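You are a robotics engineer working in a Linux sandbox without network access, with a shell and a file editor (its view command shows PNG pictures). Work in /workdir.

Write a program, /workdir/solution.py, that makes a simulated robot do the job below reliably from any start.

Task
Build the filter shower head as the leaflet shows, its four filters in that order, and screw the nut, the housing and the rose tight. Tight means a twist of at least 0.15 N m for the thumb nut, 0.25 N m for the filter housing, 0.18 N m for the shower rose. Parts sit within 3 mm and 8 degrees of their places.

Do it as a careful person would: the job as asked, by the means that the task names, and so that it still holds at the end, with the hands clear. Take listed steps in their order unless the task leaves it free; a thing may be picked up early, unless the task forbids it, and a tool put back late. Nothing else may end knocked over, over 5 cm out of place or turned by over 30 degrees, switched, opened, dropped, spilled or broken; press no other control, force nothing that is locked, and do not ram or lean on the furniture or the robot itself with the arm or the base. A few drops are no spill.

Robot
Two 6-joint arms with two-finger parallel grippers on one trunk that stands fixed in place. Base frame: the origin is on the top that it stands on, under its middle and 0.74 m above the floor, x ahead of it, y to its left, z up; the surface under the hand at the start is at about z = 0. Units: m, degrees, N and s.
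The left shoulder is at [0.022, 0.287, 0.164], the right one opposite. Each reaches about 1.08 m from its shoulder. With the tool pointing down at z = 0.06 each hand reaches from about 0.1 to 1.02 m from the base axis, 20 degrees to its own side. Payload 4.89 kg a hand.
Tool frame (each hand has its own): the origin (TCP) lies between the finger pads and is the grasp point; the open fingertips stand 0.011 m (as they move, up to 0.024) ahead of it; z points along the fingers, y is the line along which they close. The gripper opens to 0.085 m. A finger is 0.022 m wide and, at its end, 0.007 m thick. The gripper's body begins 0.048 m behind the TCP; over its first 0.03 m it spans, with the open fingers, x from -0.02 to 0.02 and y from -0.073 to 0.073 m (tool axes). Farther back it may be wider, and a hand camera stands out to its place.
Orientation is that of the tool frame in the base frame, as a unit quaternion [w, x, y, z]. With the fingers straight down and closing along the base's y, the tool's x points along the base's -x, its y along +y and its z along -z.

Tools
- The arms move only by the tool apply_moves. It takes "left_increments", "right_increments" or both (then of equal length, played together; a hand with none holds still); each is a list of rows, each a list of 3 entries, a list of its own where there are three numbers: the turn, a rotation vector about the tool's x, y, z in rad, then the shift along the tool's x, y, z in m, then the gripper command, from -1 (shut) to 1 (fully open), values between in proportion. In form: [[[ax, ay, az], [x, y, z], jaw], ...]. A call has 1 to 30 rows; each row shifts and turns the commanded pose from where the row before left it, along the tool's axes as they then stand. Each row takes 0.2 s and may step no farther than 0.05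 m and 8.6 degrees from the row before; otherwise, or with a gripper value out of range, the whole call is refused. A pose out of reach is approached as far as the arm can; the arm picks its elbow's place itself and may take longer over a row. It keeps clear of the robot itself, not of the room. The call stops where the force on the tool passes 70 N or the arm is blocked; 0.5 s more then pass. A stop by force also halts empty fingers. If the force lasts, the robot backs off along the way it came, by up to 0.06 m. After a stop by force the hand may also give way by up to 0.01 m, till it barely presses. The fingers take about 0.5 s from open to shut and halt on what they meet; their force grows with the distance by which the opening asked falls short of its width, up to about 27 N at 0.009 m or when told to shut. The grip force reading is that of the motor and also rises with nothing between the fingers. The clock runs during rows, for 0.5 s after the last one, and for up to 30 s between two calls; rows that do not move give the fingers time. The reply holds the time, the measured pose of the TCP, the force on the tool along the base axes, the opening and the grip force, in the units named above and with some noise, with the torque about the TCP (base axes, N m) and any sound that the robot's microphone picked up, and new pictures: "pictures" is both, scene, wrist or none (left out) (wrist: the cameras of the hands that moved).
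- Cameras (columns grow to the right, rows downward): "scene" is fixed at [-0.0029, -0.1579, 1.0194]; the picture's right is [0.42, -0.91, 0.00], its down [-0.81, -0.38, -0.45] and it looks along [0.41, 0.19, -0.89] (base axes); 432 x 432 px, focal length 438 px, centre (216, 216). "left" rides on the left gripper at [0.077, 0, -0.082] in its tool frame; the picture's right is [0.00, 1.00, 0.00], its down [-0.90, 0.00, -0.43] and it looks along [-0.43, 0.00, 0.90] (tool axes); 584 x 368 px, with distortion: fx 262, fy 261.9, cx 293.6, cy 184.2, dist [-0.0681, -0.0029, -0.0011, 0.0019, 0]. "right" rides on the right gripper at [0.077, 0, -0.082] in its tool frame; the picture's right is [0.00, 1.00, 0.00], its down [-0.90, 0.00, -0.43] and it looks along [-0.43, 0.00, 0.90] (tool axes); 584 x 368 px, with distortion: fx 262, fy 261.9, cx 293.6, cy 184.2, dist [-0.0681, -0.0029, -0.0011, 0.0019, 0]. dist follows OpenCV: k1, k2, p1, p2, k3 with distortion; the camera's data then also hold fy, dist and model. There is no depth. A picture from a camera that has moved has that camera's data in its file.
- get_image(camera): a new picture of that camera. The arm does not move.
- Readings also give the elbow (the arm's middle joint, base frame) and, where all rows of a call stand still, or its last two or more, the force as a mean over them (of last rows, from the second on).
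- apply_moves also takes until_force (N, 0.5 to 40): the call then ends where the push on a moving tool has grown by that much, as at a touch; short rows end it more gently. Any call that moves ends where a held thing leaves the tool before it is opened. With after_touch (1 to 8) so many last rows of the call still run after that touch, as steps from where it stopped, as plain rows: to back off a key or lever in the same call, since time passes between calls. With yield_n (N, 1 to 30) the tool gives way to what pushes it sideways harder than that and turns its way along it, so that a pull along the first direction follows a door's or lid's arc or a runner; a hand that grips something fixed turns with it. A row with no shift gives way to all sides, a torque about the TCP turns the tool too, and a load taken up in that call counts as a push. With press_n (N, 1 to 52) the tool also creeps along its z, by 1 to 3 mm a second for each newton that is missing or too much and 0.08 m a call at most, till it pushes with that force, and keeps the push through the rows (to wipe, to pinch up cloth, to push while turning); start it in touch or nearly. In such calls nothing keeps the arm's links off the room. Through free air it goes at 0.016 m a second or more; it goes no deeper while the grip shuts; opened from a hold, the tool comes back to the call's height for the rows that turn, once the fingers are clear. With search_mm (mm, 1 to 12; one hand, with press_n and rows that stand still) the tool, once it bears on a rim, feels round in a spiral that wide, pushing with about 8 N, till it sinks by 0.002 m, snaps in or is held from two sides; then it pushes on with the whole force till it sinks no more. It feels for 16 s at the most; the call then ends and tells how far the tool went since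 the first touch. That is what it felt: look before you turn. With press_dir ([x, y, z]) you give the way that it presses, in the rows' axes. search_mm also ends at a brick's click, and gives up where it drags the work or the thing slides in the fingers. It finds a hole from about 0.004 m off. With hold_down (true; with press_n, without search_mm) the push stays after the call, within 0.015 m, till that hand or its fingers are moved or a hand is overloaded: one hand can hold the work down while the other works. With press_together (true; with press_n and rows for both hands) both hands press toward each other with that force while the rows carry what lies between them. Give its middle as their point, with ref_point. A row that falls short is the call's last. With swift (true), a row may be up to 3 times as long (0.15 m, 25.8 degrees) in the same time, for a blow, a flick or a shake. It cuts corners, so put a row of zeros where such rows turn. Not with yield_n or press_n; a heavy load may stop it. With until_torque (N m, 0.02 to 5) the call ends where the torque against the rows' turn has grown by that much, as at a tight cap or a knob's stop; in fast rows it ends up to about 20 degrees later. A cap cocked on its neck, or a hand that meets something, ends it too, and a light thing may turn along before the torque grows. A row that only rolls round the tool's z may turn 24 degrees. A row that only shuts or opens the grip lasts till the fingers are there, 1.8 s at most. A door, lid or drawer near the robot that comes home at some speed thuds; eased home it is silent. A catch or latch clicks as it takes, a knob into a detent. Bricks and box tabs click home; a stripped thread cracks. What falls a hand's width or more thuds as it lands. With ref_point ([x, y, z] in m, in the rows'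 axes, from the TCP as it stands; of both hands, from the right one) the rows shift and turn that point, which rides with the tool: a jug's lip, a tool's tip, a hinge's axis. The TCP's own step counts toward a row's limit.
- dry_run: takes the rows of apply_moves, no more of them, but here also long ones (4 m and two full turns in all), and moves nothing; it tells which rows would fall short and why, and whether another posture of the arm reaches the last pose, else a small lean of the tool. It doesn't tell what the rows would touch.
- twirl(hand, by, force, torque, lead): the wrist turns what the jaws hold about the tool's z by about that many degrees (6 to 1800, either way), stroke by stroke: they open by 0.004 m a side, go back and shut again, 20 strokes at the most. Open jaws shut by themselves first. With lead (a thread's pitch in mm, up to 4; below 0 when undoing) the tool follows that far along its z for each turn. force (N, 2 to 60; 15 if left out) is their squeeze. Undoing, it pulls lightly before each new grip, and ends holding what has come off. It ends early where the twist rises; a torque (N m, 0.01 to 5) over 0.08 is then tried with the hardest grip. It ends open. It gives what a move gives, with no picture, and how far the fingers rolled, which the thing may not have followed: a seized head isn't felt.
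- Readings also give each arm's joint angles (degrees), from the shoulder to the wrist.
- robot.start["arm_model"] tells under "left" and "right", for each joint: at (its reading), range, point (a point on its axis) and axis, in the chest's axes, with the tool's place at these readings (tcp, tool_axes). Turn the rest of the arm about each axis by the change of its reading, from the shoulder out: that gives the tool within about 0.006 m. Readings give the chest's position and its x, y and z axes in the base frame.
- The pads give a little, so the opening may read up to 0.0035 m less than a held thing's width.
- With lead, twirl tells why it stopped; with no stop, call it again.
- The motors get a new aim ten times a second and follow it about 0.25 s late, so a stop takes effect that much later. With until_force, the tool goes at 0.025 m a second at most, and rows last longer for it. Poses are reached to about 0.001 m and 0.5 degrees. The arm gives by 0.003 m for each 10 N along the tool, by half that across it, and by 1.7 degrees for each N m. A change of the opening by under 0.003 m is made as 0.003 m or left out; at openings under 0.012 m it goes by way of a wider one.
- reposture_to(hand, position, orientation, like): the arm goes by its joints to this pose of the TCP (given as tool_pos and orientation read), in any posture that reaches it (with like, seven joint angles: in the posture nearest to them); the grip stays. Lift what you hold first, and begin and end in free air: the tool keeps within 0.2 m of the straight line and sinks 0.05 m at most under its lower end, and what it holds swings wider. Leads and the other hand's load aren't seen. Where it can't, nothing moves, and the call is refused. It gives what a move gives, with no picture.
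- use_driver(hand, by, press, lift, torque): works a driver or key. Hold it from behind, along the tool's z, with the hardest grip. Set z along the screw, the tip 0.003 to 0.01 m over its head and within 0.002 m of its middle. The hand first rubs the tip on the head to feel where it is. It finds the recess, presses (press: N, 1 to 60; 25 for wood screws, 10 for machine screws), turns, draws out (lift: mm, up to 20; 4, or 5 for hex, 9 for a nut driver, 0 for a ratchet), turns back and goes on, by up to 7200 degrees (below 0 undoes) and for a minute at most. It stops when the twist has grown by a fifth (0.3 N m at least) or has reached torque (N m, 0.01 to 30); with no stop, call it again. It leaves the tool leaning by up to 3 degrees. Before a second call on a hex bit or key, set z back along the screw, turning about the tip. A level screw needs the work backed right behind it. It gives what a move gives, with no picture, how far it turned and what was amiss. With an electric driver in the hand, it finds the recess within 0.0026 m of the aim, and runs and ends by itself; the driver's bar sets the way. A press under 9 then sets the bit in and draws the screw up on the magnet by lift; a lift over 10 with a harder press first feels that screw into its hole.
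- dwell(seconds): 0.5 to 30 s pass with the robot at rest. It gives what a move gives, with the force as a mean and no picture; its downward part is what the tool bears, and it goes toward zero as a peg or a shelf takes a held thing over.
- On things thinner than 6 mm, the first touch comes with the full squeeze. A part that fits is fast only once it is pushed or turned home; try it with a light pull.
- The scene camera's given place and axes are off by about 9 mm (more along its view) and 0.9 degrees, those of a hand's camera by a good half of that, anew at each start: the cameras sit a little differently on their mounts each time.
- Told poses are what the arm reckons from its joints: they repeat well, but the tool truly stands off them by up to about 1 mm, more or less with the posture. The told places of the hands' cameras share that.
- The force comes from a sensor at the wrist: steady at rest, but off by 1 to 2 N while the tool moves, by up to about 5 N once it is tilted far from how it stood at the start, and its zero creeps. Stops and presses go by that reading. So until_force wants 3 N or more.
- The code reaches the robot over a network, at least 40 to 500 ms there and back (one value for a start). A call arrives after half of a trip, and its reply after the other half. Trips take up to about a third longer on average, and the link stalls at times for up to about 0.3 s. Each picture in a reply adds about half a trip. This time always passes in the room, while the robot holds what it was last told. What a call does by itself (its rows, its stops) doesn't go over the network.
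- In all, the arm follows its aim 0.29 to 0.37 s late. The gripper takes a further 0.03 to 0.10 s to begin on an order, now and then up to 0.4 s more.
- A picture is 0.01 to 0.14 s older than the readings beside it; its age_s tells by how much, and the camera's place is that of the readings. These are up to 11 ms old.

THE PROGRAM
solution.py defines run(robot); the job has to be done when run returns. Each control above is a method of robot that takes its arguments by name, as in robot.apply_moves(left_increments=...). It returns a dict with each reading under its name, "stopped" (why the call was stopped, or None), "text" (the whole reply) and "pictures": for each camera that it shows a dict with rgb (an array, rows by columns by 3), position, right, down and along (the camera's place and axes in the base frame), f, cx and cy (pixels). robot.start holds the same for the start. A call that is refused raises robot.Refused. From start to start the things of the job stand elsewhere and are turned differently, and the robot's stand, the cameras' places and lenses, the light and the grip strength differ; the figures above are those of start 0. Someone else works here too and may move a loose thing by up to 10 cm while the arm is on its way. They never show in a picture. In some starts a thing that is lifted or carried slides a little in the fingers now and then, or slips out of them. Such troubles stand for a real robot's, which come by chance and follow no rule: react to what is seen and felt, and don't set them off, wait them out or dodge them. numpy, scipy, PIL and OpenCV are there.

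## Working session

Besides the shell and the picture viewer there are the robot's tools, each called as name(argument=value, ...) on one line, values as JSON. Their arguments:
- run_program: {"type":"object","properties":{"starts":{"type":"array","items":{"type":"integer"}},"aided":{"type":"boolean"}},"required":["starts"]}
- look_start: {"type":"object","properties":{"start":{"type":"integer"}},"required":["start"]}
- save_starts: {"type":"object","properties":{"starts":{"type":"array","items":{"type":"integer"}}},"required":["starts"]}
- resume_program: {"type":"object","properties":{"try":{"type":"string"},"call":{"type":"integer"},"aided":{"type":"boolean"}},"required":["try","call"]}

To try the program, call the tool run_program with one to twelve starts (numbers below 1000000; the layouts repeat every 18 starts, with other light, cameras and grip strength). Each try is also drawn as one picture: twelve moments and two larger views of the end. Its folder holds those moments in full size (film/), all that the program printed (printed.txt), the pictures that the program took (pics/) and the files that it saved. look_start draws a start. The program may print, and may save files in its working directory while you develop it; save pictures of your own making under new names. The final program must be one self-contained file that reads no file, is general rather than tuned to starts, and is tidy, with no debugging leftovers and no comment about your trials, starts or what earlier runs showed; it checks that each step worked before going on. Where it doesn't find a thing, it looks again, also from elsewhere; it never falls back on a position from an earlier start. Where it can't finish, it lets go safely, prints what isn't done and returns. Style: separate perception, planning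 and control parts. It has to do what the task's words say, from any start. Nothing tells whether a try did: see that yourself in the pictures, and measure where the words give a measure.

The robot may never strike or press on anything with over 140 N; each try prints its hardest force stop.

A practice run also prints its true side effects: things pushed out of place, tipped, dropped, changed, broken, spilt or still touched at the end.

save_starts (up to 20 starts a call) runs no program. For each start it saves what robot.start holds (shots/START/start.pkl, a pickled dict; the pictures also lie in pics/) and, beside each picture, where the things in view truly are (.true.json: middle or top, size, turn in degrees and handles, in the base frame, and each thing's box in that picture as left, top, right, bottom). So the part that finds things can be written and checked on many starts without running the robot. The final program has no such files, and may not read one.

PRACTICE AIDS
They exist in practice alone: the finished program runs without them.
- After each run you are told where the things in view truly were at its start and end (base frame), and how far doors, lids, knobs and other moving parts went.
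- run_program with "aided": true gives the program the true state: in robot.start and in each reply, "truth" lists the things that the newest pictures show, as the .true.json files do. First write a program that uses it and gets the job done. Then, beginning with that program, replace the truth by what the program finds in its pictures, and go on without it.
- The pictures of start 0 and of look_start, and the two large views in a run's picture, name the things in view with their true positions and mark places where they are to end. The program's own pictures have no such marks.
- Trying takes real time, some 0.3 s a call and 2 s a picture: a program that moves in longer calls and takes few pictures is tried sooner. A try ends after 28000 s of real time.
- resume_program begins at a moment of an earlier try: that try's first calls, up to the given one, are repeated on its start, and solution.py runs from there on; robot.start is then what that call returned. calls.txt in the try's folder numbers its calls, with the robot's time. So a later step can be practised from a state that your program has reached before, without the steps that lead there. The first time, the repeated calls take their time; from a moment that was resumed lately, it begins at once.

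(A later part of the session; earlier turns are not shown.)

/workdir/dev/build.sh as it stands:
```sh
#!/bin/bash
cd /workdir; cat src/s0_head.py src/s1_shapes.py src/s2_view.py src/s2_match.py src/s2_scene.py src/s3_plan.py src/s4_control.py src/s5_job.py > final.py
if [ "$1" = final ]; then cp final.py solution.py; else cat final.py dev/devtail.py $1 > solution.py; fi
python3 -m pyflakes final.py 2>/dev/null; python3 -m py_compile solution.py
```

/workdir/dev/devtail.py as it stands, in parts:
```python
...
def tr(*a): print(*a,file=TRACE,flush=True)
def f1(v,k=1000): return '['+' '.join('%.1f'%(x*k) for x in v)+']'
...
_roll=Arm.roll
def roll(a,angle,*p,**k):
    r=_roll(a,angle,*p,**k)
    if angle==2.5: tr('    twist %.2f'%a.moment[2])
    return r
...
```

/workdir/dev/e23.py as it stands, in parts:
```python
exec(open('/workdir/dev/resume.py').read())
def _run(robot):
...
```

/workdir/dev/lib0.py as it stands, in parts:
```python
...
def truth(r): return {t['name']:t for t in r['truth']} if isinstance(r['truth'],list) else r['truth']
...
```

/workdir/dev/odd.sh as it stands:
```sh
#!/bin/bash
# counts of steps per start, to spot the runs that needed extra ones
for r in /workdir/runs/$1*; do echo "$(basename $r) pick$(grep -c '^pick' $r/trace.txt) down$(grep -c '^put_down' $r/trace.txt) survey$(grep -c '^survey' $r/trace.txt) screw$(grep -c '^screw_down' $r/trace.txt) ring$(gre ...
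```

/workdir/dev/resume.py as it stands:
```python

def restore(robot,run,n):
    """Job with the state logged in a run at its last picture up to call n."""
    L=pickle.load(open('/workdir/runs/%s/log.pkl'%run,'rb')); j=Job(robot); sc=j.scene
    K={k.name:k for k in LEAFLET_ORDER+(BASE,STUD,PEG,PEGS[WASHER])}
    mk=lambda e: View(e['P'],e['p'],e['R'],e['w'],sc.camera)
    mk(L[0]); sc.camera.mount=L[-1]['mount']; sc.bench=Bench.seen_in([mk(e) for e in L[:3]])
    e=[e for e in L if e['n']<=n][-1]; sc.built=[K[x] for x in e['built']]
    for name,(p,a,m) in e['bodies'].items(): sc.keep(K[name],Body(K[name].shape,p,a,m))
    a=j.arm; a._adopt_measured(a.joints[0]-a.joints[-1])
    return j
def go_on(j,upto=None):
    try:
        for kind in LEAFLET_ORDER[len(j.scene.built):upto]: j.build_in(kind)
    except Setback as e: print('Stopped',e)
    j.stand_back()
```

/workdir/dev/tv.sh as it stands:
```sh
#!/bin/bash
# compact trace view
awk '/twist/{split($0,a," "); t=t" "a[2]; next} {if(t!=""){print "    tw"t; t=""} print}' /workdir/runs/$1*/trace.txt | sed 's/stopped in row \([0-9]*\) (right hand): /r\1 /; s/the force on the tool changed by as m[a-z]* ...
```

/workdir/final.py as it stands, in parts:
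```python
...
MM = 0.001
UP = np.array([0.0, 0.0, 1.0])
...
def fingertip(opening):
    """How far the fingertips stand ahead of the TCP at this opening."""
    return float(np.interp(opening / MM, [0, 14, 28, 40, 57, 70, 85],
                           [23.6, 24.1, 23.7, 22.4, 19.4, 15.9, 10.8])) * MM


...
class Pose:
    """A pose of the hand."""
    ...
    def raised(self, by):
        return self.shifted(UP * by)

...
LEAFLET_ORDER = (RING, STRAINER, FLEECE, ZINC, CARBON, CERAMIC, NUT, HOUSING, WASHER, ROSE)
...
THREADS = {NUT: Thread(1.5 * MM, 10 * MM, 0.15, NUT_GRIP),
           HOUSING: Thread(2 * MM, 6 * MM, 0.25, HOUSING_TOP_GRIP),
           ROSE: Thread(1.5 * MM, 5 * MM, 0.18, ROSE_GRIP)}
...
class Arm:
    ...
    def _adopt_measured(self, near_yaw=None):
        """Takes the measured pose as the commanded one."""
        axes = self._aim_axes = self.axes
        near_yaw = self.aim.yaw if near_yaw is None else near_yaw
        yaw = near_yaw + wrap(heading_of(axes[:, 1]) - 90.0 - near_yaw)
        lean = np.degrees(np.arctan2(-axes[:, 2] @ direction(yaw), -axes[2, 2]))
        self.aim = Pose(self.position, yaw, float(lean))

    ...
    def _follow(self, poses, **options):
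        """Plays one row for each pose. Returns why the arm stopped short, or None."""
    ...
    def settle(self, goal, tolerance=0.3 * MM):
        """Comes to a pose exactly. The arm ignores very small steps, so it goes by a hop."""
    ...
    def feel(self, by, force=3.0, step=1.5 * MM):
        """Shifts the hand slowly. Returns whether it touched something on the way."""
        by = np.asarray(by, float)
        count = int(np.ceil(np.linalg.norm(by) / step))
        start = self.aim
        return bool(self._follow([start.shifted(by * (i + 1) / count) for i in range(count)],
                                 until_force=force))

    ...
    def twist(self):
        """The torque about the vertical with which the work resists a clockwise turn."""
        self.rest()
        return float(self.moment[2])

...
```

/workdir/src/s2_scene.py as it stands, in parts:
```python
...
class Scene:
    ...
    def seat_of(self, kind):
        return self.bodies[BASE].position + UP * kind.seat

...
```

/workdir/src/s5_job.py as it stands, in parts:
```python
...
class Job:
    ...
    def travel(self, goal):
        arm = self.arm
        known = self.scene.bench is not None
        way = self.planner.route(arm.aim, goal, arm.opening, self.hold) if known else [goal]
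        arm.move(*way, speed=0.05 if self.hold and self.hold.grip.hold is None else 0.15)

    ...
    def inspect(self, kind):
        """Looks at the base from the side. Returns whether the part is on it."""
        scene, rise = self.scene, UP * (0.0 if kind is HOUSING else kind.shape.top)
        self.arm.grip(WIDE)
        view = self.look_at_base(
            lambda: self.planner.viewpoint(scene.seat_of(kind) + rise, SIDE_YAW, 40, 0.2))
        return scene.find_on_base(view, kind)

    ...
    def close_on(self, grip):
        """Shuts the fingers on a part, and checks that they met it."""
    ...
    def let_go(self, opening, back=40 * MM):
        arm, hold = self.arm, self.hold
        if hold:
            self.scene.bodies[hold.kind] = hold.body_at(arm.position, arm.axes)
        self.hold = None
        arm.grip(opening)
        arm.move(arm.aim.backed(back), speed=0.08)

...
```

run_program(starts=[300,302,303,304,305,294], aided=true)

```text
start 300: the program ran to its end; ended at 1222 s after 562 calls; force stops 0; side effects: none; picture: runs/041_start300/film.png
truly, at the start (base frame, m): sealing ring middle [0.295, 0.08, 0.023], turned -90.0 degrees; strainer middle [0.504, -0.138, 0.016], turned -13.0 degrees; fleece filter middle [0.487, 0.232, 0.02], turned 154.0 degrees; zinc filter middle [0.441, -0.021, 0.02], turned -20.0 degrees; carbon filter middle [0.315, 0.182, 0.02], turned 12.0 degrees; ceramic filter middle [0.399, 0.181, 0.02], turned -105.0 degrees; thumb nut middle [0.337, -0.196, 0.018], turned -126.0 degrees; filter housing middle [0.459, -0.223, 0.039], turned -98.0 degrees; shower rose middle [0.494, -0.349, 0.033], turned -26.0 degrees; shower head leaflet middle [0.64, -0.06, 0.133], turned -90.0 degrees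; shower parts board middle [0.375, -0.06, 0.012], turned -90.0 degrees; filter base middle [0.325, -0.06, 0.088], turned -90.0 degrees
truly, at the end (base frame, m): sealing ring middle [0.328, -0.059, 0.07], turned -113.0 degrees; strainer middle [0.328, -0.06, 0.084], turned -101.0 degrees; fleece filter middle [0.327, -0.06, 0.096], turned 178.0 degrees; zinc filter middle [0.327, -0.06, 0.112], turned -47.0 degrees; carbon filter middle [0.327, -0.06, 0.128], turned -15.0 degrees; ceramic filter middle [0.328, -0.06, 0.144], turned -133.0 degrees; washer middle [0.328, -0.06, 0.175], turned -111.0 degrees; thumb nut middle [0.328, -0.06, 0.157], turned -157.0 degrees; filter housing middle [0.328, -0.06, 0.129], turned -59.0 degrees; shower rose middle [0.328, -0.06, 0.198], turned -69.0 degrees; filter base middle [0.328, -0.06, 0.088], turned -95.0 degrees; shower parts board middle [0.375, -0.06, 0.012], turned -90.0 degrees; shower head leaflet middle [0.64, -0.06, 0.133], turned -90.0 degrees
fleece filter: the fingers did not close on it
The shower head is built and tight.
calls 562 pics 75 t1222 cpu69

start 302: the program ran to its end; ended at 1219 s after 575 calls; force stops 0; side effects: none; picture: runs/041_start302/film.png
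truly, at the start (base frame, m): sealing ring middle [0.295, 0.08, 0.023], turned -90.0 degrees; strainer middle [0.479, -0.077, 0.016], turned -81.0 degrees; fleece filter middle [0.314, 0.183, 0.02], turned 43.0 degrees; zinc filter middle [0.414, 0.089, 0.02], turned -57.0 degrees; carbon filter middle [0.447, 0.259, 0.02], turned 156.0 degrees; ceramic filter middle [0.444, 0.166, 0.02], turned -52.0 degrees; filter housing middle [0.441, -0.251, 0.039], turned -156.0 degrees; shower rose middle [0.357, -0.308, 0.033], turned 82.0 degrees; shower head leaflet middle [0.629, -0.028, 0.133], turned -88.0 degrees; shower parts board middle [0.375, -0.06, 0.012], turned -90.0 degrees; filter base middle [0.325, -0.06, 0.088], turned -90.0 degrees
truly, at the end (base frame, m): sealing ring middle [0.33, -0.065, 0.07], turned 154.0 degrees; strainer middle [0.33, -0.066, 0.084], turned 159.0 degrees; fleece filter middle [0.329, -0.066, 0.096], turned -73.0 degrees; zinc filter middle [0.329, -0.066, 0.112], turned -176.0 degrees; carbon filter middle [0.329, -0.066, 0.128], turned 34.0 degrees; ceramic filter middle [0.329, -0.066, 0.144], turned -178.0 degrees; washer middle [0.33, -0.065, 0.175], turned -110.0 degrees; filter housing middle [0.33, -0.066, 0.129], turned -41.0 degrees; shower rose middle [0.33, -0.066, 0.198], turned 52.0 degrees; filter base middle [0.33, -0.066, 0.088], turned 173.0 degrees; shower parts board middle [0.375, -0.06, 0.012], turned -90.0 degrees; shower head leaflet middle [0.629, -0.028, 0.133], turned -88.0 degrees
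ceramic filter: it left the fingers
The shower head is built and tight.
calls 575 pics 73 t1219 cpu67

start 303: the program ran to its end; ended at 1130 s after 588 calls; force stops 0; side effects: none; picture: runs/041_start303/film.png
truly, at the start (base frame, m): sealing ring middle [0.295, 0.08, 0.023], turned -90.0 degrees; strainer middle [0.48, -0.173, 0.016], turned 92.0 degrees; fleece filter middle [0.38, 0.205, 0.02], turned -120.0 degrees; zinc filter middle [0.481, 0.028, 0.02], turned -22.0 degrees; carbon filter middle [0.474, 0.23, 0.02], turned -11.0 degrees; ceramic filter middle [0.46, 0.165, 0.02], turned -90.0 degrees; washer middle [0.295, -0.275, 0.023], turned -90.0 degrees; thumb nut middle [0.313, -0.166, 0.018], turned 101.0 degrees; filter housing middle [0.404, -0.178, 0.039], turned -137.0 degrees; shower rose middle [0.426, -0.285, 0.033], turned -56.0 degrees; shower head leaflet middle [0.635, 0.005, 0.133], turned -86.0 degrees
truly, at the end (base frame, m): sealing ring middle [0.325, -0.068, 0.07], turned 153.0 degrees; strainer middle [0.325, -0.069, 0.084], turned -5.0 degrees; fleece filter middle [0.325, -0.069, 0.096], turned 122.0 degrees; zinc filter middle [0.325, -0.069, 0.112], turned -145.0 degrees; carbon filter middle [0.325, -0.069, 0.128], turned -178.0 degrees; ceramic filter middle [0.324, -0.069, 0.144], turned 148.0 degrees; washer middle [0.325, -0.069, 0.175], turned -114.0 degrees; filter housing middle [0.325, -0.069, 0.129], turned -97.0 degrees; shower rose middle [0.325, -0.069, 0.198], turned -105.0 degrees; filter base middle [0.325, -0.069, 0.088], turned 169.0 degrees; shower parts board middle [0.375, -0.061, 0.012], turned -90.0 degrees; shower head leaflet middle [0.635, 0.005, 0.133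], turned -86.0 degrees
The shower head is built and tight.
calls 588 pics 67 t1130 cpu65

start 304: the program ran to its end; ended at 669 s after 291 calls; force stops 0; side effects: none; picture: runs/041_start304/film.png
truly, at the start (base frame, m): sealing ring middle [0.295, 0.08, 0.023], turned -90.0 degrees; strainer middle [0.446, -0.016, 0.016], turned 110.0 degrees; fleece filter middle [0.372, 0.217, 0.02], turned 172.0 degrees; zinc filter middle [0.382, 0.062, 0.02], turned -16.0 degrees; carbon filter middle [0.429, 0.257, 0.02], turned 89.0 degrees; ceramic filter middle [0.5, 0.209, 0.02], turned 45.0 degrees; washer middle [0.295, -0.275, 0.023], turned -90.0 degrees; thumb nut middle [0.322, -0.204, 0.018], turned 13.0 degrees; filter housing middle [0.491, -0.13, 0.039], turned 101.0 degrees; shower rose middle [0.471, -0.295, 0.033], turned -42.0 degrees; shower head leaflet middle [0.644, -0.145, 0.133], turned -92.0 degrees; shower parts board middle [0.375, -0.06, 0.012], turned -90.0 degrees; filter base middle [0.325, -0.06, 0.088], turned -90.0 degrees
truly, at the end (base frame, m): sealing ring middle [0.325, -0.06, 0.07], turned -111.0 degrees; strainer middle [0.446, -0.016, 0.016], turned 110.0 degrees; fleece filter middle [0.372, 0.217, 0.02], turned 172.0 degrees; zinc filter middle [0.382, 0.062, 0.02], turned -16.0 degrees; carbon filter middle [0.429, 0.257, 0.02], turned 89.0 degrees; ceramic filter middle [0.5, 0.209, 0.02], turned 45.0 degrees; washer middle [0.295, -0.275, 0.023], turned -90.0 degrees; thumb nut middle [0.322, -0.204, 0.018], turned 13.0 degrees; filter housing middle [0.473, -0.13, 0.039], turned -179.0 degrees; shower rose middle [0.471, -0.295, 0.033], turned -42.0 degrees; shower head leaflet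 middle [0.644, -0.145, 0.133], turned -92.0 degrees; filter base middle [0.325, -0.06, 0.088], turned -90.0 degrees; shower parts board middle [0.375, -0.06, 0.012], turned -90.0 degrees
strainer: the hand has no room to take it
strainer: the hand has no room to take it
strainer: the hand has no room to take it
strainer: the hand has no room to take it
strainer: the hand has no room to take it
strainer: the hand has no room to take it
strainer: the hand has no room to take it
strainer: the hand has no room to take it
strainer: the hand has no room to take it
strainer: the hand has no room to take it
strainer: the hand has no room to take it
strainer: the hand has no room to take it
strainer: the arm was stopped: stopped in row 1 (right hand): the arm was blocked (forearm on something outside); the commanded pose is now the measured one
strainer: the hand has no room to take it
strainer: the arm was stopped: stopped in row 2 (right hand): the arm was blocked (forearm on something outside); the commanded pose is now the measured one
strainer: the arm was stopped: stopped in row 2 (right hand): the arm was blocked (forearm on something outside); the commanded pose is now the measured one
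Stopped: the strainer could not be built in
Not built in: strainer, fleece filter, zinc filter, carbon filter, ceramic filter, thumb nut, filter housing, washer, shower rose
calls 291 pics 92 t669 cpu101

start 305: the program ran to its end; ended at 1195 s after 534 calls; force stops 0; side effects: none; picture: runs/041_start305/film.png
truly, at the start (base frame, m): sealing ring middle [0.295, 0.08, 0.023], turned -90.0 degrees; strainer middle [0.438, 0.08, 0.016], turned 127.0 degrees; fleece filter middle [0.484, 0.173, 0.02], turned -93.0 degrees; zinc filter middle [0.465, -0.193, 0.02], turned -154.0 degrees; carbon filter middle [0.513, 0.239, 0.017], turned 47.0 degrees; ceramic filter middle [0.327, 0.206, 0.02], turned 0.0 degrees; washer middle [0.295, -0.275, 0.023], turned -90.0 degrees; thumb nut middle [0.319, -0.225, 0.018], turned 58.0 degrees; filter housing middle [0.486, -0.054, 0.039], turned 158.0 degrees; shower rose middle [0.329, -0.348, 0.033], turned -92.0 degrees; shower head leaflet middle [0.645, -0.038, 0.133], turned -90.0 degrees; filter base middle [0.325, -0.06, 0.088], turned -90.0 degrees; shower parts board middle [0.375, -0.06, 0.012], turned -90.0 degrees
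truly, at the end (base frame, m): sealing ring middle [0.323, -0.061, 0.07], turned -118.0 degrees; strainer middle [0.323, -0.061, 0.084], turned 94.0 degrees; fleece filter middle [0.323, -0.062, 0.096], turned -123.0 degrees; zinc filter middle [0.322, -0.062, 0.112], turned 177.0 degrees; carbon filter middle [0.323, -0.062, 0.128], turned 3.0 degrees; ceramic filter middle [0.323, -0.062, 0.144], turned -25.0 degrees; washer middle [0.323, -0.061, 0.175], turned -90.0 degrees; thumb nut middle [0.323, -0.061, 0.157], turned -2.0 degrees; filter housing middle [0.323, -0.061, 0.129], turned -67.0 degrees; shower rose middle [0.323, -0.061, 0.198], turned -126.0 degrees; filter base middle [0.323, -0.061, 0.088], turned -99.0 degrees; shower parts board middle [0.375, -0.06, 0.012], turned -90.0 degrees; shower head leaflet middle [0.645, -0.038, 0.133], turned -90.0 degrees
ceramic filter: it left the fingers
The shower head is built and tight.
calls 534 pics 77 t1195 cpu79

start 294: the program ran to its end; ended at 1147 s after 513 calls; force stops 0; side effects: none; picture: runs/041_start294/film.png
truly, at the start (base frame, m): sealing ring middle [0.295, 0.08, 0.023], turned -90.0 degrees; strainer middle [0.352, -0.163, 0.016], turned 65.0 degrees; fleece filter middle [0.457, 0.231, 0.02], turned -15.0 degrees; zinc filter middle [0.442, -0.077, 0.02], turned 131.0 degrees; carbon filter middle [0.358, 0.238, 0.02], turned -37.0 degrees; ceramic filter middle [0.46, 0.165, 0.02], turned -90.0 degrees; washer middle [0.295, -0.275, 0.023], turned -90.0 degrees; thumb nut middle [0.295, -0.195, 0.018], turned -90.0 degrees; filter housing middle [0.389, -0.248, 0.039], turned -2.0 degrees; shower rose middle [0.378, -0.381, 0.033], turned 62.0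 degrees; shower head leaflet middle [0.625, -0.101, 0.133], turned -91.0 degrees; filter base middle [0.325, -0.06, 0.088], turned -90.0 degrees; shower parts board middle [0.375, -0.06, 0.012], turned -90.0 degrees
truly, at the end (base frame, m): sealing ring middle [0.324, -0.06, 0.07], turned -109.0 degrees; strainer middle [0.325, -0.059, 0.084], turned -18.0 degrees; fleece filter middle [0.325, -0.06, 0.096], turned -13.0 degrees; zinc filter middle [0.326, -0.06, 0.112], turned 68.0 degrees; carbon filter middle [0.325, -0.06, 0.128], turned -56.0 degrees; ceramic filter middle [0.325, -0.059, 0.144], turned -109.0 degrees; washer middle [0.325, -0.06, 0.175], turned -111.0 degrees; thumb nut middle [0.325, -0.06, 0.157], turned -167.0 degrees; filter housing middle [0.325, -0.06, 0.129], turned -39.0 degrees; shower rose middle [0.325, -0.06, 0.198], turned 32.0 degrees; shower head leaflet middle [0.625, -0.101, 0.133], turned -91.0 degrees; filter base middle [0.325, -0.06, 0.088], turned -89.0 degrees; shower parts board middle [0.375, -0.06, 0.012], turned -90.0 degrees
thumb nut: the fingers did not close on it
The shower head is built and tight.
calls 513 pics 71 t1147 cpu66
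```

```bash
cd /workdir && dev/odd.sh 041; dev/tv.sh 041_start304 260 | grep -v '^    tw' | cut -c1-260 | head -60;  dev/tv.sh 041_start304 400 | grep -B2 -A3 blocked | cut -c1-400
```

```text
041_start294 pick12 down1 survey1 screw3 ring0 press0 search0  | thumb nut: the fingers did not close on it;The shower head is built and tight.;
041_start300 pick12 down1 survey1 screw3 ring0 press0 search1  | fleece filter: the fingers did not close on it;The shower head is built and tight.;
041_start302 pick12 down1 survey1 screw3 ring0 press0 search1  | ceramic filter: it left the fingers;The shower head is built and tight.;
041_start303 pick12 down2 survey0 screw3 ring0 press0 search0  | The shower head is built and tight.;
041_start304 pick3 down2 survey15 screw0 ring0 press0 search0 75 N | strainer: the hand has no room to take it;strainer: the hand has no room to take it;strainer: the hand has no room to take it;strainer: the hand has no room to take it;strainer: the hand has no room t
041_start305 pick12 down1 survey1 screw3 ring0 press0 search1  | ceramic filter: it left the fingers;The shower head is built and tight.;
get_ready #0 t0
 mount [-0.3 -1.7 -7.9 0.6 -6.6 10.0] 
  filter base [325.5 -59.1 12.0] t0 m0.45  
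  thumb nut [322.1 -203.0 17.5] t0 m0.60  
  washer [295.4 -274.1 23.0] t0 m0.75  
  washer's peg [295.4 -274.1 18.0] t0 m0.00  
  ceramic filter [499.8 209.9 20.0] t0 m0.41  
  zinc filter [382.3 63.0 20.0] t0 m0.48  
  carbon filter [429.2 258.0 20.0] t0 m0.40  
  sealing ring [295.5 80.5 23.0] t0 m0.55  
  ring's peg [295.5 80.5 18.0] t0 m0.00  
  fleece filter [372.2 217.9 20.0] t0 m0.76  
  strainer [523.4 -135.4 25.6] t65 m0.40  
  spare stud [405.3 -304.2 18.0] t0 m0.47  
  shower rose [471.8 -294.1 33.0] t0 m0.53  
  filter housing [492.3 -129.7 39.3] t90 m0.36 
approach #21 t47 sealing ring
  approach L11 [295.3 81.7 23.0] t0 m0.69 T[295.0 80.0 23.0] t0 grip1 yaw-79 lean0 open65 depth9.5
pick #27 t94 sealing ring
put_down #40 t116
    stop#42 {'until_force': 3} r8 touch [330.5 150.3 32.2] [0.4, 0.8, 0.4] [-0.1, 0.06, -0.01]
approach #44 t125 sealing ring
  approach L13 [294.9 81.4 23.0] t0 m0.59 T[295.0 80.0 23.0] t0 grip1 yaw-34 lean0 open65 depth9.5
pick #49 t137 sealing ring
put_down #63 t160
    stop#65 {'until_force': 3} r8 touch [330.0 149.9 32.1] [0.4, 0.4, -0.1] [-0.07, 0.05, 0.0]
approach #67 t169 sealing ring
  approach L15 [330.5 150.7 14.0] t0 m0.74 T[331.0 149.0 14.0] t0 grip0 yaw-11 lean0 open16 depth0.8
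pick #72 t178 sealing ring
    stop#80 {'until_force': 4} r11 touch [329.3 151.9 36.2] [0.0, 0.6, -0.1] [-0.07, 0.01, 0.01]
  hold L16 [0.2 1.6 22.2] lean0.1 side0.0 m0.26 T[-1.2 -0.1 21.9] t1 w31.2 g0.0
put_on #83 t196
  hold L17 [0.2 1.0 22.2] lean0.1 side0.0 m0.30 T[-1.2 -0.5 21.8] t1 w31.2 g0.0
  base [325.4 -59.0 12.0] t0 m0.62 T[325.0 -60.0 88.0] t0
  lower True below entry 70.4 over seat 25.6 [0.4 0.5 0.1]
  inspect L18 [325.8 -60.1 70.0] t0 m0.65 T[325.0 -60.0 70.0] t0 base [325.8 -60.1 12.0] t0 m0.42 T[325.0 -60.0 88.0] t0
approach #98 t225 strainer
  !! approach #100 the hand has no room to take it
survey #100 t230 strainer
  inspect L23 [324.6 -53.1 81.1] t37 m0.20 T[446.0 -16.0 16.0] t0 base [325.7 -60.3 12.0] t0 m0.40 T[325.0 -60.0 88.0] t0
  found [499.4 -131.3 36.6] t69 m0.48 T[446.0 -16.0 16.0] t0
approach #111 t253 strainer
  !! approach #113 the hand has no room to take it
survey #113 t258 strainer
  inspect L28 None T[446.0 -16.0 16.0] t0 base [325.8 -59.9 12.0] t0 m0.43 T[325.0 -60.0 88.0] t0
  found [499.8 -130.1 35.1] t69 m0.48 T[446.0 -16.0 16.0] t0
approach #123 t280 strainer
  !! approach #125 the hand has no room to take it
survey #125 t285 strainer
  inspect L33 [323.9 -51.9 82.7] t34 m0.21 T[446.0 -16.0 16.0] t0 base [326.2 -59.8 12.0] t0 m0.39 T[325.0 -60.0 88.0] t0
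  found [499.9 -124.5 35.5] t67 m0.51 T[446.0 -16.0 16.0] t0
approach #136 t308 strainer
  !! approach #138 the hand has no room to take it
survey #138 t313 strainer
  inspect L38 [324.6 -52.9 81.2] t38 m0.21 T[446.0 -16.0 16.0] t0 base [325.9 -60.4 12.0] t0 m0.40 T[325.0 -60.0 88.0] t0
  found [499.7 -129.3 35.9] t67 m0.53 T[446.0 -16.0 16.0] t0
approach #148 t335 strainer
  !! approach #150 the hand has no room to take it
survey #150 t340 strainer
  inspect L43 None T[446.0 -16.0 16.0] t0 base [326.1 -60.1 12.0] t0 m0.38 T[325.0 -60.0 88.0] t0
  found [365.8 -647.1 2.7] t47 m0.50 T[446.0 -16.0 16.0] t0
approach #247 t557 strainer
    stop#249 {} r1 the arm was blocked (forearm on somethi [375.7 -562.9 450.9] [0.5, -0.4, -0.1] [0.06, 0.07, 0.0] {'the right forearm leant on something, up to 75 N': '', 'hardest press of base, trunk or arm so far': '75 N'}
  !! approach #250 the arm was stopped: r1 the arm was blocked (forearm on something outside); the commanded pose is now the measured one
survey #250 t568 strainer
  inspect L82 [325.2 -53.3 80.0] t38 m0.22 T[446.0 -16.0 16.0] t0 base [326.1 -59.8 12.0] t0 m0.41 T[325.0 -60.0 88.0] t0
  found [359.8 -648.1 0.7] t46 m0.49 T[446.0 -16.0 16.0] t0
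--
  found [345.7 -656.8 1.5] t46 m0.44 T[446.0 -16.0 16.0] t0
approach #273 t622 strainer
    stop#275 {} r2 the arm was blocked (forearm on somethi [359.2 -582.6 450.1] [1.0, 0.7, -0.3] [-0.11, 0.16, 0.01] {'the right forearm leant on something, up to 23 N': '', 'hardest press of base, trunk or arm so far': '75 N'}
  !! approach #276 the arm was stopped: r2 the arm was blocked (forearm on something outside); the commanded pose is now the measured one
survey #276 t632 strainer
  inspect L91 None T[446.0 -16.0 16.0] t0 base [325.6 -60.4 12.0] t0 m0.40 T[325.0 -60.0 88.0] t0
  found [341.9 -658.3 -0.3] t46 m0.49 T[446.0 -16.0 16.0] t0
approach #286 t653 strainer
    stop#288 {} r2 the arm was blocked (forearm on somethi [354.7 -573.1 448.2] [0.9, 0.6, -0.7] [-0.07, 0.13, -0.01] {'the right forearm leant on something, up to 26 N': '', 'hardest press of base, trunk or arm so far': '75 N'}
  !! approach #289 the arm was stopped: r2 the arm was blocked (forearm on something outside); the commanded pose is now the measured one
```

```bash
cd /workdir && for s in 302 303; do echo "== $s"; dev/tv.sh 041_start$s 300 | sed -n '/^screw_down/,$p' | grep -E '^    tw|tighten|screw_down|torque|inspect|lower' | cut -c1-300 | sed 's/{.hardest.*//'; done
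```

```text
== 302
screw_down #275 t594 thumb nut
    tw -0.010 -0.030
    stop#291 {'until_torque': 0.075} r14 torque [325.8 -60.7 184.0] [0.8, 2.3, 0.3] [-0.03, -0.04, -0.05]
    tw 0.00 0.00 0.00 0.00 -0.03 0.00 0.00
  tighten False slack -0.03
    tw -0.020 -0.010 0.000 -0.020 -0.010 -0.020 -0.030
    stop#354 {'until_torque': 0.075} r26 torque [327.6 -61.3 181.6] [3.5, 3.0, -2.5] [0.01, 0.04, -0.05]
    tw 0.05 0.05 0.05 0.03 0.04 0.06 0.08 0.01 0.01 0.05 0.05 0.07 0.04 0.08 0.07 0.07 0.01 -0.02 0.00 -0.01 -0.02 -0.01 0.05
  tighten False slack -0.03
    tw -0.020
    stop#385 {'until_torque': 0.075} r3 torque [325.8 -62.7 178.8] [-0.8, -0.4, 0.2] [-0.06, -0.04, -0.14]
    tw 0.27 0.25
  tighten True slack -0.02
  inspect L55 [330.5 -64.4 156.2] t0 m0.64 T[330.0 -62.0 157.0] t0 base [330.4 -64.7 12.0] t0 m0.40 T[330.0 -62.0 88.0] t0
  lower True below entry 86.7 over seat 5.3 [-1.   3.5 -2.1]
  inspect L60 [331.2 -65.0 134.4] t0 m0.46 T[330.0 -62.0 135.0] t0 base [330.1 -65.4 12.0] t0 m0.37 T[330.0 -62.0 88.0] t0
screw_down #425 t904 filter housing
    tw 0.010 -0.010 -0.020 0.010
    stop#461 {'until_torque': 0.125} r13 torque [331.2 -66.6 170.4] [-1.3, -0.7, 0.5] [-0.03, 0.08, -0.59]
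    tw 0.67
  tighten True slack 0.01
  inspect L61 [331.7 -69.1 127.7] t0 m0.47 T[330.0 -65.0 129.0] t0 base [330.3 -68.4 12.0] t0 m0.35 T[330.0 -65.0 88.0] t0
  lower True below entry 3.7 over seat 10.3 [ 0.7 -0.6  0.7]
  inspect L66 [329.8 -65.9 175.6] t0 m0.33 T[330.0 -65.0 175.0] t0 base [329.3 -65.4 12.0] t0 m0.36 T[330.0 -65.0 88.0] t0
  lower True below entry 4.7 over seat 5.3 [-1.8 -1.8 -0.1]
  inspect L71 [329.8 -65.7 205.1] t0 m0.44 T[330.0 -66.0 203.0] t0 base [329.4 -65.4 12.0] t0 m0.38 T[330.0 -66.0 88.0] t0
screw_down #532 t1118 shower rose
    tw 0.020 -0.010 0.010 0.010
    stop#563 {'until_torque': 0.09} r13 torque [329.7 -65.6 211.8] [-0.6, 0.6, 0.5] [-0.12, 0.01, -0.13]
    tw 0.20 0.26 0.40 0.41
  tighten True slack 0.01
  inspect L72 [329.3 -65.6 199.8] t0 m0.47 T[330.0 -66.0 198.0] t0 base [329.1 -65.6 12.0] t0 m0.36 T[330.0 -66.0 88.0] t0
== 303
screw_down #274 t530 thumb nut
    tw 0.010
    stop#283 {'until_torque': 0.075, 'press_n': 4} r17 torque [327.9 -62.2 183.9] [2.6, 1.0, -0.3] [0.12, -0.05, 0.0]
    tw 0.03 0.05 0.02 0.07 0.03 0.04 0.03
  tighten False slack 0.01
    tw 0.010 0.010 0.020 0.030 0.020 0.020 0.010
    stop#348 {'until_torque': 0.075} r4 torque [323.7 -59.4 180.7] [-1.0, 4.5, 0.5] [-0.33, -0.03, 0.03]
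    tw 0.06 0.07 0.08 0.08 0.04 0.04 0.06
  tighten False slack 0.01
    tw 0.040 0.020
    stop#371 {'until_torque': 0.075} r9 torque [324.4 -63.5 179.1] [-0.7, 0.1, 1.1] [-0.13, -0.05, -0.07]
    tw 0.12 0.13 0.16 0.24 0.25 0.29 0.39
  tighten True slack 0.02
  inspect L49 [324.9 -65.1 156.5] t0 m0.60 T[324.0 -63.0 157.0] t0 base [324.5 -65.9 12.0] t0 m0.43 T[324.0 -63.0 88.0] t0
  lower True below entry 85.9 over seat 6.1 [1.8 0.6 3.8]
  inspect L54 [325.3 -65.3 134.6] t0 m0.46 T[325.0 -63.0 135.0] t0 base [324.5 -65.9 12.0] t0 m0.37 T[325.0 -63.0 88.0] t0
screw_down #413 t815 filter housing
    tw 0.030 0.000 0.020 0.010
    stop#446 {'until_torque': 0.125} r12 torque [323.7 -68.3 170.3] [-1.4, -3.9, 0.9] [0.11, -0.11, -0.07]
    tw 0.19 0.35 0.39 0.40 0.46 0.46 0.36 0.28 0.17 0.22 0.24 0.27 0.12 0.14 0.04 0.13 0.09 0.27 0.26 0.41 0.26 0.25 0.35
  tighten True slack 0.01
  inspect L55 [325.3 -69.0 127.6] t0 m0.44 T[324.0 -66.0 129.0] t0 base [324.2 -68.4 12.0] t0 m0.38 T[324.0 -66.0 88.0] t0
  lower True below entry 4.6 over seat 9.4 [1.  0.1 1.1]
  inspect L60 [324.4 -68.2 172.9] t0 m0.32 T[324.0 -66.0 175.0] t0 base [324.7 -68.5 12.0] t0 m0.39 T[324.0 -66.0 88.0] t0
  lower True below entry 3.2 over seat 6.8 [-1.7 -0.2 -0.4]
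  inspect L65 [324.7 -67.0 203.9] t0 m0.44 T[325.0 -66.0 203.0] t0 base [324.2 -68.3 12.0] t0 m0.37 T[324.0 -66.0 88.0] t0
screw_down #545 t1039 shower rose
    tw 0.010 0.040 0.030 0.040
    stop#575 {'until_torque': 0.09} r14 torque [324.8 -69.1 212.5] [-0.6, -1.2, 0.6] [0.02, -0.04, -0.08]
    tw 0.21 0.28 0.34 0.44 0.54
  tighten True slack 0.04
  inspect L66 [324.9 -69.5 198.2] t0 m0.47 T[325.0 -69.0 198.0] t0 base [324.4 -71.1 12.0] t0 m0.36 T[325.0 -69.0 88.0] t0
```

```bash
cd /workdir && for s in 302 303; do echo "== $s"; sed -n '/^put_on.*/,$p' runs/041_start$s/trace.txt | awk '/^pick.*thumb nut/{f=1} /^pick.*washer/{f=0} f' | grep -vE '^    twist -?[0-9.]*$' | cut -c1-200 | sed 's/{.hardest.*//; s/stopped in row \([0-9]*\) (right hand): /r\1 /; s/the torque grew by the amount asked; *t*h*e*/torque/'; done
```

```text
== 302
pick #252 t552 thumb nut
  hold L52 [0.7 -0.9 21.1] lean-0.1 side-0.0 m0.25 T[0.5 0.2 21.1] t0 w28.1 g21.1
put_on #263 t571
  hold L53 [-0.4 -1.0 21.1] lean-0.1 side0.0 m0.51 T[0.3 -0.3 20.9] t0 w28.1 g21.2
  base [325.0 -61.0 12.0] t0 m0.52 T[325.0 -60.0 88.0] t0
    stop#270 {'until_force': 3} r10 the force on the tool changed by as mu [325.1 -60.1 187.7] [0.3, -0.3, -0.1] [0.01, 0.07, 0.01] {}
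  lower True below entry 2.9 over seat 9.1 [ 0.3 -0.3 -0.1]
  inspect L54 [325.3 -62.1 165.2] t0 m0.65 T[325.0 -60.0 166.0] t0 base [325.1 -62.5 12.0] t0 m0.42 T[325.0 -60.0 88.0] t0
screw_down #275 t594 thumb nut
    twist -0.010 yaw195.8 z185.3 F[-0.1  0.  -0.5]
    twist -0.030 yaw195.8 z184.3 F[-0.5  0.2 -0.5]
    stop#291 {'until_torque': 0.075} r14 torque [325.8 -60.7 184.0] [0.8, 2.3, 0.3] [-0.03, -0.04, -0.05] {}
  tighten False slack -0.03
    twist -0.020 yaw195.8 z184.3 F[-0.1  0.1 -0.6]
    twist -0.010 yaw195.8 z184.3 F[ 0.  -0.4 -0.4]
    twist 0.000 yaw195.8 z181.7 F[-0.2  0.5 -0.3]
    twist -0.020 yaw195.8 z181.4 F[ 0.1  0.1 -0.1]
    twist -0.010 yaw195.8 z179.1 F[ 0.   0.3 -0.4]
    twist -0.020 yaw195.8 z179.1 F[0.2 0.3 0. ]
    twist -0.030 yaw195.8 z180.1 F[ 0.4 -0.7 -0.7]
    stop#354 {'until_torque': 0.075} r26 torque [327.6 -61.3 181.6] [3.5, 3.0, -2.5] [0.01, 0.04, -0.05] {}
  tighten False slack -0.03
    twist -0.020 yaw195.8 z178.9 F[ 0.4  0.4 -0.4]
    stop#385 {'until_torque': 0.075} r3 torque [325.8 -62.7 178.8] [-0.8, -0.4, 0.2] [-0.06, -0.04, -0.14] {}
  tighten True slack -0.02
  inspect L55 [330.5 -64.4 156.2] t0 m0.64 T[330.0 -62.0 157.0] t0 base [330.4 -64.7 12.0] t0 m0.40 T[330.0 -62.0 88.0] t0
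approach #394 t834 filter housing
  approach L57 [432.7 -236.9 39.3] t90 m0.33 T[433.0 -236.0 39.0] t90 grip0 yaw27 lean0 open80 depth14.0
pick #399 t845 filter housing
  hold L58 [0.2 -0.7 7.8] lean89.8 side-0.0 m0.19 T[-0.6 -0.1 7.8] t90 w53.1 g35.7
put_on #410 t864
  hold L59 [-1.3 -0.7 7.8] lean89.8 side-0.0 m0.22 T[-0.8 -0.1 8.1] t90 w53.1 g35.6
  base [329.9 -63.4 12.0] t0 m0.45 T[330.0 -62.0 88.0] t0
    stop#420 {'until_force': 5} r4 the force on the tool changed by as muc [333.5 -70.0 136.1] [-1.0, 3.5, -2.1] [-0.33, -0.07, -0.01] {}
  lower True below entry 86.7 over seat 5.3 [-1.   3.5 -2.1]
  inspect L60 [331.2 -65.0 134.4] t0 m0.46 T[330.0 -62.0 135.0] t0 base [330.1 -65.4 12.0] t0 m0.37 T[330.0 -62.0 88.0] t0
screw_down #425 t904 filter housing
    twist 0.010 yaw194.7 z174.2 F[ 0.3 -0.1  0.3]
    twist -0.010 yaw194.7 z172.2 F[ 0.   0.1 -0.3]
    twist -0.020 yaw194.7 z171.4 F[ 0.4 -0.7 -0.6]
    twist 0.010 yaw194.7 z171.6 F[ 0.6 -0.1  0.4]
    stop#461 {'until_torque': 0.125} r13 torque [331.2 -66.6 170.4] [-1.3, -0.7, 0.5] [-0.03, 0.08, -0.59] {}
  tighten True slack 0.01
  inspect L61 [331.7 -69.1 127.7] t0 m0.47 T[330.0 -65.0 129.0] t0 base [330.3 -68.4 12.0] t0 m0.35 T[330.0 -65.0 88.0] t0
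approach #468 t1004 washer
  approach L63 [295.0 -276.6 23.0] t0 m0.82 T[295.0 -275.0 23.0] t0 grip0 yaw-11 lean0 open44 depth9.0
== 303
pick #249 t493 thumb nut
  hold L46 [0.4 -0.9 20.3] lean0.2 side0.0 m0.53 T[-0.3 -0.3 20.7] t0 w27.9 g24.9
put_on #261 t510
  hold L47 [0.3 -0.9 20.3] lean0.2 side0.0 m0.53 T[0.3 -0.3 19.9] t1 w27.9 g25.5
  base [324.1 -61.4 12.0] t0 m0.52 T[325.0 -60.0 88.0] t0
    stop#269 {'until_force': 3} r8 the force on the tool changed by as muc [325.4 -60.4 186.5] [0.7, -0.2, 0.5] [0.03, -0.04, 0.01] {}
  lower True below entry 3.3 over seat 8.7 [ 0.7 -0.2  0.5]
  inspect L48 [325.3 -62.3 164.6] t0 m0.61 T[325.0 -60.0 166.0] t0 base [324.3 -63.0 12.0] t0 m0.40 T[325.0 -60.0 88.0] t0
screw_down #274 t530 thumb nut
    twist 0.010 yaw196.1 z184.9 F[0.2 0.  0.5]
    stop#283 {'until_torque': 0.075, 'press_n': 4} r17 torque [327.9 -62.2 183.9] [2.6, 1.0, -0.3] [0.12, -0.05, 0.0] {}
  tighten False slack 0.01
    twist 0.010 yaw196.1 z184.7 F[0.7 0.4 0.5]
    twist 0.010 yaw196.1 z184.7 F[-0.4 -0.3  0.1]
    twist 0.020 yaw196.1 z182.2 F[-0.1 -0.5  0.7]
    twist 0.030 yaw196.1 z182.6 F[0.2 0.  0.2]
    twist 0.020 yaw196.1 z179.8 F[-0.1  0.6  0. ]
    twist 0.020 yaw196.1 z179.8 F[ 0.5 -0.3  0.7]
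    twist 0.010 yaw196.1 z180.3 F[-0.7 -0.4  0.2]
    stop#348 {'until_torque': 0.075} r4 torque [323.7 -59.4 180.7] [-1.0, 4.5, 0.5] [-0.33, -0.03, 0.03] {}
  tighten False slack 0.01
    twist 0.040 yaw196.1 z178.8 F[-0.3 -0.6  0.2]
    twist 0.020 yaw196.1 z179.5 F[-0.2 -0.2  0.8]
    stop#371 {'until_torque': 0.075} r9 torque [324.4 -63.5 179.1] [-0.7, 0.1, 1.1] [-0.13, -0.05, -0.07] {}
  tighten True slack 0.02
  inspect L49 [324.9 -65.1 156.5] t0 m0.60 T[324.0 -63.0 157.0] t0 base [324.5 -65.9 12.0] t0 m0.43 T[324.0 -63.0 88.0] t0
approach #384 t753 filter housing
  approach L51 [391.1 -168.6 39.3] t90 m0.32 T[391.0 -167.0 39.0] t90 grip0 yaw48 lean0 open80 depth14.0
pick #389 t764 filter housing
  hold L52 [0.9 -1.0 6.3] lean90.0 side0.0 m0.21 T[-1.2 -0.3 6.6] t90 w53.0 g28.1
put_on #401 t782
  hold L53 [-0.8 -0.9 6.3] lean90.0 side-0.0 m0.30 T[-0.9 0.1 6.7] t90 w53.0 g28.6
  base [324.0 -64.3 12.0] t0 m0.49 T[324.0 -63.0 88.0] t0
    stop#408 {'until_force': 5} r4 the force on the tool changed by as muc [327.2 -69.7 136.4] [1.8, 0.6, 3.8] [-0.16, 0.0, 0.22] {}
  lower True below entry 85.9 over seat 6.1 [1.8 0.6 3.8]
  inspect L54 [325.3 -65.3 134.6] t0 m0.46 T[325.0 -63.0 135.0] t0 base [324.5 -65.9 12.0] t0 m0.37 T[325.0 -63.0 88.0] t0
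screw_down #413 t815 filter housing
    twist 0.030 yaw195.9 z174.3 F[-0.1 -0.1  0.9]
    twist 0.000 yaw195.9 z171.4 F[-0.8  0.1  0.6]
    twist 0.020 yaw195.9 z172.0 F[ 0.  -0.2  0.7]
    twist 0.010 yaw195.9 z171.3 F[0.1 0.2 0.6]
    stop#446 {'until_torque': 0.125} r12 torque [323.7 -68.3 170.3] [-1.4, -3.9, 0.9] [0.11, -0.11, -0.07] {}
  tighten True slack 0.01
  inspect L55 [325.3 -69.0 127.6] t0 m0.44 T[324.0 -66.0 129.0] t0 base [324.2 -68.4 12.0] t0 m0.38 T[324.0 -66.0 88.0] t0
approach #475 t930 washer
  approach L57 [294.5 -276.3 23.0] t0 m0.77 T[295.0 -275.0 23.0] t0 grip0 yaw-11 lean0 open44 depth9.0
```

```bash
cd /workdir && cat > dev/e24.py <<'E'
exec(open('/workdir/dev/resume.py').read())
def screw_down(self, kind):
        arm, thread = self.arm, THREADS[kind]
        grip, seat = thread.grip, self.scene.seat_of(kind)
        rise = float(np.clip(self.scene.bodies[kind].position[2] - seat[2], 0, thread.length))
        seated = Pose(seat + UP * (grip.height - grip.depths[1] + fingertip(grip.width)))
        arm.grip(grip.approaches[0])
        self.travel(seated.raised(rise + 40 * MM))
        first_yaw = arm.aim.yaw + arm.joints[-1] + 160
        arm.feel(-UP * 40 * MM, 4, 3 * MM)
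        for stroke in range(int(thread.length / thread.pitch * 360 / 280) + 4):
            arm.roll(arm.aim.yaw - first_yaw)
            arm.settle(replace(seated.raised(rise), yaw=first_yaw), 0.5 * MM)
            slack = arm.twist(); t0=SPY.t
            self.close_on(grip)
            step = 12 if rise > 1.5 * thread.pitch else 6
            stop=arm.roll(280, thread.pitch, step, until_torque=0.5 * thread.torque, press_n=5)
            tr('   stroke',stroke,stop,'rise %.1f'%(rise*1000),f1(arm.position),f1(arm.aim.position),arm.force,arm.moment,'%.1fs'%(SPY.t-t0))
            arm._adopt_measured()
            if stop and tighten(self,thread, slack):
                self.tight.add(kind)
                break
            rise = max(0.0, rise - thread.pitch * (first_yaw - arm.aim.yaw) / 360)
            arm.grip(grip.width + 9 * MM)
        self.let_go(grip.width + 12 * MM)
def tighten(self, thread, slack):
        arm, shares = self.arm, [0.0]
        arm.grip(0.0)
        arm._follow([arm.aim.raised(-1.5*MM),arm.aim.raised(-3*MM)]); tr('    preload',f1(arm.position),arm.force,arm.moment)
        while arm.joints[-1] < 168 and len(shares) < 24:
            _roll(arm,2.5, thread.pitch); tr('     step',f1(arm.position),arm.force,arm.moment)
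            shares = sorted([*shares, (arm.moment[2] - slack) / thread.torque], reverse=True)
            if shares[0] > 2.4 or shares[1] > 1.8 or len(shares) > 7 and shares[1] < 0.5:
                break
        return sum(shares[:2]) > 2.8 or shares[0] > 2.4
def _run(robot):
    j=restore(robot,RUN,CALL)
    kind=LEAFLET_ORDER[len(j.scene.built)]
    j.inspect(kind); screw_down(j,kind); j.inspect(kind); tr(SPY.truth['filter base'])
RUN,CALL='041_start302',275
E
dev/build.sh dev/e24.py
```

```text
(no output)
```

resume_program(try="041_start302", call=275, aided=true)

```text
start 302: the program ran to its end; ended at 792 s after 83 calls; force stops 0; side effects: none; picture: runs/042_start302/film.png
truly, at the start (base frame, m): sealing ring middle [0.295, 0.08, 0.023], turned -90.0 degrees; strainer middle [0.479, -0.077, 0.016], turned -81.0 degrees; fleece filter middle [0.314, 0.183, 0.02], turned 43.0 degrees; zinc filter middle [0.414, 0.089, 0.02], turned -57.0 degrees; carbon filter middle [0.447, 0.259, 0.02], turned 156.0 degrees; ceramic filter middle [0.444, 0.166, 0.02], turned -52.0 degrees; filter housing middle [0.441, -0.251, 0.039], turned -156.0 degrees; shower rose middle [0.357, -0.308, 0.033], turned 82.0 degrees; shower head leaflet middle [0.629, -0.028, 0.133], turned -88.0 degrees; shower parts board middle [0.375, -0.06, 0.012], turned -90.0 degrees; filter base middle [0.325, -0.06, 0.088], turned -90.0 degrees
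truly, at the end (base frame, m): sealing ring middle [0.325, -0.062, 0.07], turned -109.0 degrees; strainer middle [0.325, -0.062, 0.084], turned -103.0 degrees; fleece filter middle [0.326, -0.063, 0.096], turned 25.0 degrees; zinc filter middle [0.326, -0.063, 0.112], turned -76.0 degrees; carbon filter middle [0.325, -0.063, 0.128], turned 133.0 degrees; ceramic filter middle [0.325, -0.063, 0.144], turned -77.0 degrees; washer middle [0.295, -0.276, 0.023], turned -90.0 degrees; thumb nut middle [0.325, -0.062, 0.157], turned -153.0 degrees; filter housing middle [0.433, -0.236, 0.039], turned 118.0 degrees; shower rose middle [0.357, -0.309, 0.033], turned 82.0 degrees; filter base middle [0.325, -0.062, 0.088], turned -90.0 degrees; shower parts board middle [0.375, -0.061, 0.012], turned -90.0 degrees; shower head leaflet middle [0.629, -0.028, 0.133], turned -88.0 degrees
calls 83 pics 2 t792 cpu1
```

```bash
cd /workdir && cut -c1-220 runs/042*/trace.txt
```

```text
  inspect L0 [325.2 -62.3 164.8] t0 m0.62 T[325.0 -60.0 166.0] t0 base [325.1 -62.7 12.0] t0 m0.41 T[325.0 -60.0 88.0] t0
    twist -0.010 yaw196.2 z184.8 F[ 0.   0.  -0.1]
   stroke 0 False rise 7.3 [325.0 -61.3 183.5] [325.1 -62.7 184.4] [-1.8  5.1  6.6] [0.14 0.05 0.01] 7.7s
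    twist -0.010 yaw196.2 z184.1 F[-0.4  0.2 -0.2]
   stroke 1 False rise 6.2 [325.2 -60.9 182.7] [325.2 -63.1 183.2] [-1.3  6.1  5.9] [ 0.16  0.   -0.01] 10.1s
    twist -0.040 yaw196.2 z184.2 F[-0.2 -0.4 -0.5]
   stroke 2 False rise 5.0 [325.0 -61.8 182.6] [325.1 -62.7 182.0] [-0.5  2.1  4.3] [0.08 0.02 0.  ] 10.5s
    twist -0.030 yaw196.2 z181.8 F[ 0.1  0.  -1. ]
   stroke 3 False rise 3.8 [325.3 -62.2 180.6] [325.1 -62.7 180.9] [-0.5  2.6  4.3] [0.08 0.09 0.02] 8.5s
    twist -0.020 yaw196.2 z178.9 F[ 0.   0.1 -0.3]
   stroke 4 False rise 2.7 [325.1 -62.4 177.9] [325.1 -62.7 179.7] [-0.4  3.4  4. ] [-0.05  0.08  0.02] 10.9s
    twist -0.020 yaw196.2 z179.9 F[ 0.   0.2 -0.4]
   stroke 5 False rise 1.5 [325.4 -62.4 178.5] [325.3 -63.3 178.5] [-1.   2.2  4.9] [0.09 0.08 0.02] 15.2s
    twist -0.020 yaw196.2 z179.2 F[ 0.  -0.2 -0.7]
   stroke 6 False rise 0.3 [325.2 -62.2 177.7] [324.6 -62.3 177.4] [-1.2 -0.8  5.4] [-0.06  0.04  0.01] 17.3s
    twist -0.010 yaw196.2 z178.4 F[ 0.6  0.1 -0.5]
    stop#71 {'until_torque': 0.075, 'press_n': 5} stopped in row 6 (right hand): the torque grew by the amount asked; th [325.2 -62.2 177.5] [-0.3, -0.1, 0.3] [0.09, -0.02, -0.14] {}
   stroke 7 True rise 0.0 [325.2 -62.2 177.5] [325.2 -62.2 177.5] [-0.3 -0.1  0.3] [ 0.09 -0.02 -0.14] 11.7s
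    preload [325.2 -62.3 177.5] [-1.  -0.5  6.3] [-0.21  0.05  0.02]
     step [325.2 -62.3 177.4] [-1.5 -1.1  7.6] [-0.11  0.09  0.12]
     step [325.2 -62.3 177.4] [-1.  -1.3  6.6] [0.03 0.09 0.17]
     step [325.2 -62.3 177.4] [-1.9 -1.3  7.7] [ 0.   -0.02  0.16]
     step [325.2 -62.3 177.4] [-1.  -1.2  7.6] [-0.2   0.17  0.26]
     step [325.3 -62.2 177.3] [-0.9 -1.5  7.3] [-0.12  0.16  0.27]
  inspect L1 [325.7 -64.5 155.8] t0 m0.64 T[325.0 -62.0 157.0] t0 base [325.1 -64.9 12.0] t0 m0.40 T[325.0 -62.0 88.0] t0
{'name': 'filter base', 'centre': [0.325, -0.062, 0.088], 'size': [0.116, 0.116, 0.152], 'yaw': -90.0, 'tilt': 0, 'foot_top_z': [0.012, 0.164]}
```

```bash
cd /workdir && grep -l -i "crack" runs/*/printed.txt runs/*/trace.txt 2>/dev/null; cat > dev/e25.py <<'E'
exec(open('/workdir/dev/e24.py').read())
def tighten(self, thread, slack):
        arm=self.arm
        arm.grip(0.0)
        arm._follow([arm.aim.raised(-3*MM*i) for i in (1,2,3)]); tr('    preload',f1(arm.position),arm.force,arm.moment)
        for i in range(24):
            if arm.joints[-1]>170: break
            _roll(arm,2.5, thread.pitch); tr('     step',f1(arm.position),arm.force,arm.moment)
        return True
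RUN,CALL='041_start303',413
E
dev/build.sh dev/e25.py
```

```text
(no output)
```

resume_program(try="041_start303", call=413, aided=true)

```text
start 303: the program ran to its end; ended at 930 s after 66 calls; force stops 0; side effects: none; picture: runs/043_start303/film.png
truly, at the start (base frame, m): sealing ring middle [0.295, 0.08, 0.023], turned -90.0 degrees; strainer middle [0.48, -0.173, 0.016], turned 92.0 degrees; fleece filter middle [0.38, 0.205, 0.02], turned -120.0 degrees; zinc filter middle [0.481, 0.028, 0.02], turned -22.0 degrees; carbon filter middle [0.474, 0.23, 0.02], turned -11.0 degrees; ceramic filter middle [0.46, 0.165, 0.02], turned -90.0 degrees; washer middle [0.295, -0.275, 0.023], turned -90.0 degrees; thumb nut middle [0.313, -0.166, 0.018], turned 101.0 degrees; filter housing middle [0.404, -0.178, 0.039], turned -137.0 degrees; shower rose middle [0.426, -0.285, 0.033], turned -56.0 degrees; shower head leaflet middle [0.635, 0.005, 0.133], turned -86.0 degrees
truly, at the end (base frame, m): sealing ring middle [0.325, -0.065, 0.07], turned -155.0 degrees; strainer middle [0.326, -0.066, 0.084], turned 46.0 degrees; fleece filter middle [0.326, -0.066, 0.096], turned 173.0 degrees; zinc filter middle [0.326, -0.066, 0.112], turned -94.0 degrees; carbon filter middle [0.326, -0.066, 0.128], turned -127.0 degrees; ceramic filter middle [0.325, -0.066, 0.144], turned -161.0 degrees; washer middle [0.295, -0.275, 0.023], turned -90.0 degrees; thumb nut middle [0.325, -0.066, 0.157], turned 21.0 degrees; filter housing middle [0.325, -0.066, 0.129], turned -44.0 degrees; shower rose middle [0.426, -0.285, 0.033], turned -56.0 degrees; filter base middle [0.325, -0.066, 0.088], turned -140.0 degrees; shower parts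 board middle [0.375, -0.06, 0.012], turned -90.0 degrees; shower head leaflet middle [0.635, 0.005, 0.133], turned -86.0 degrees
calls 66 pics 2 t929 cpu1
```

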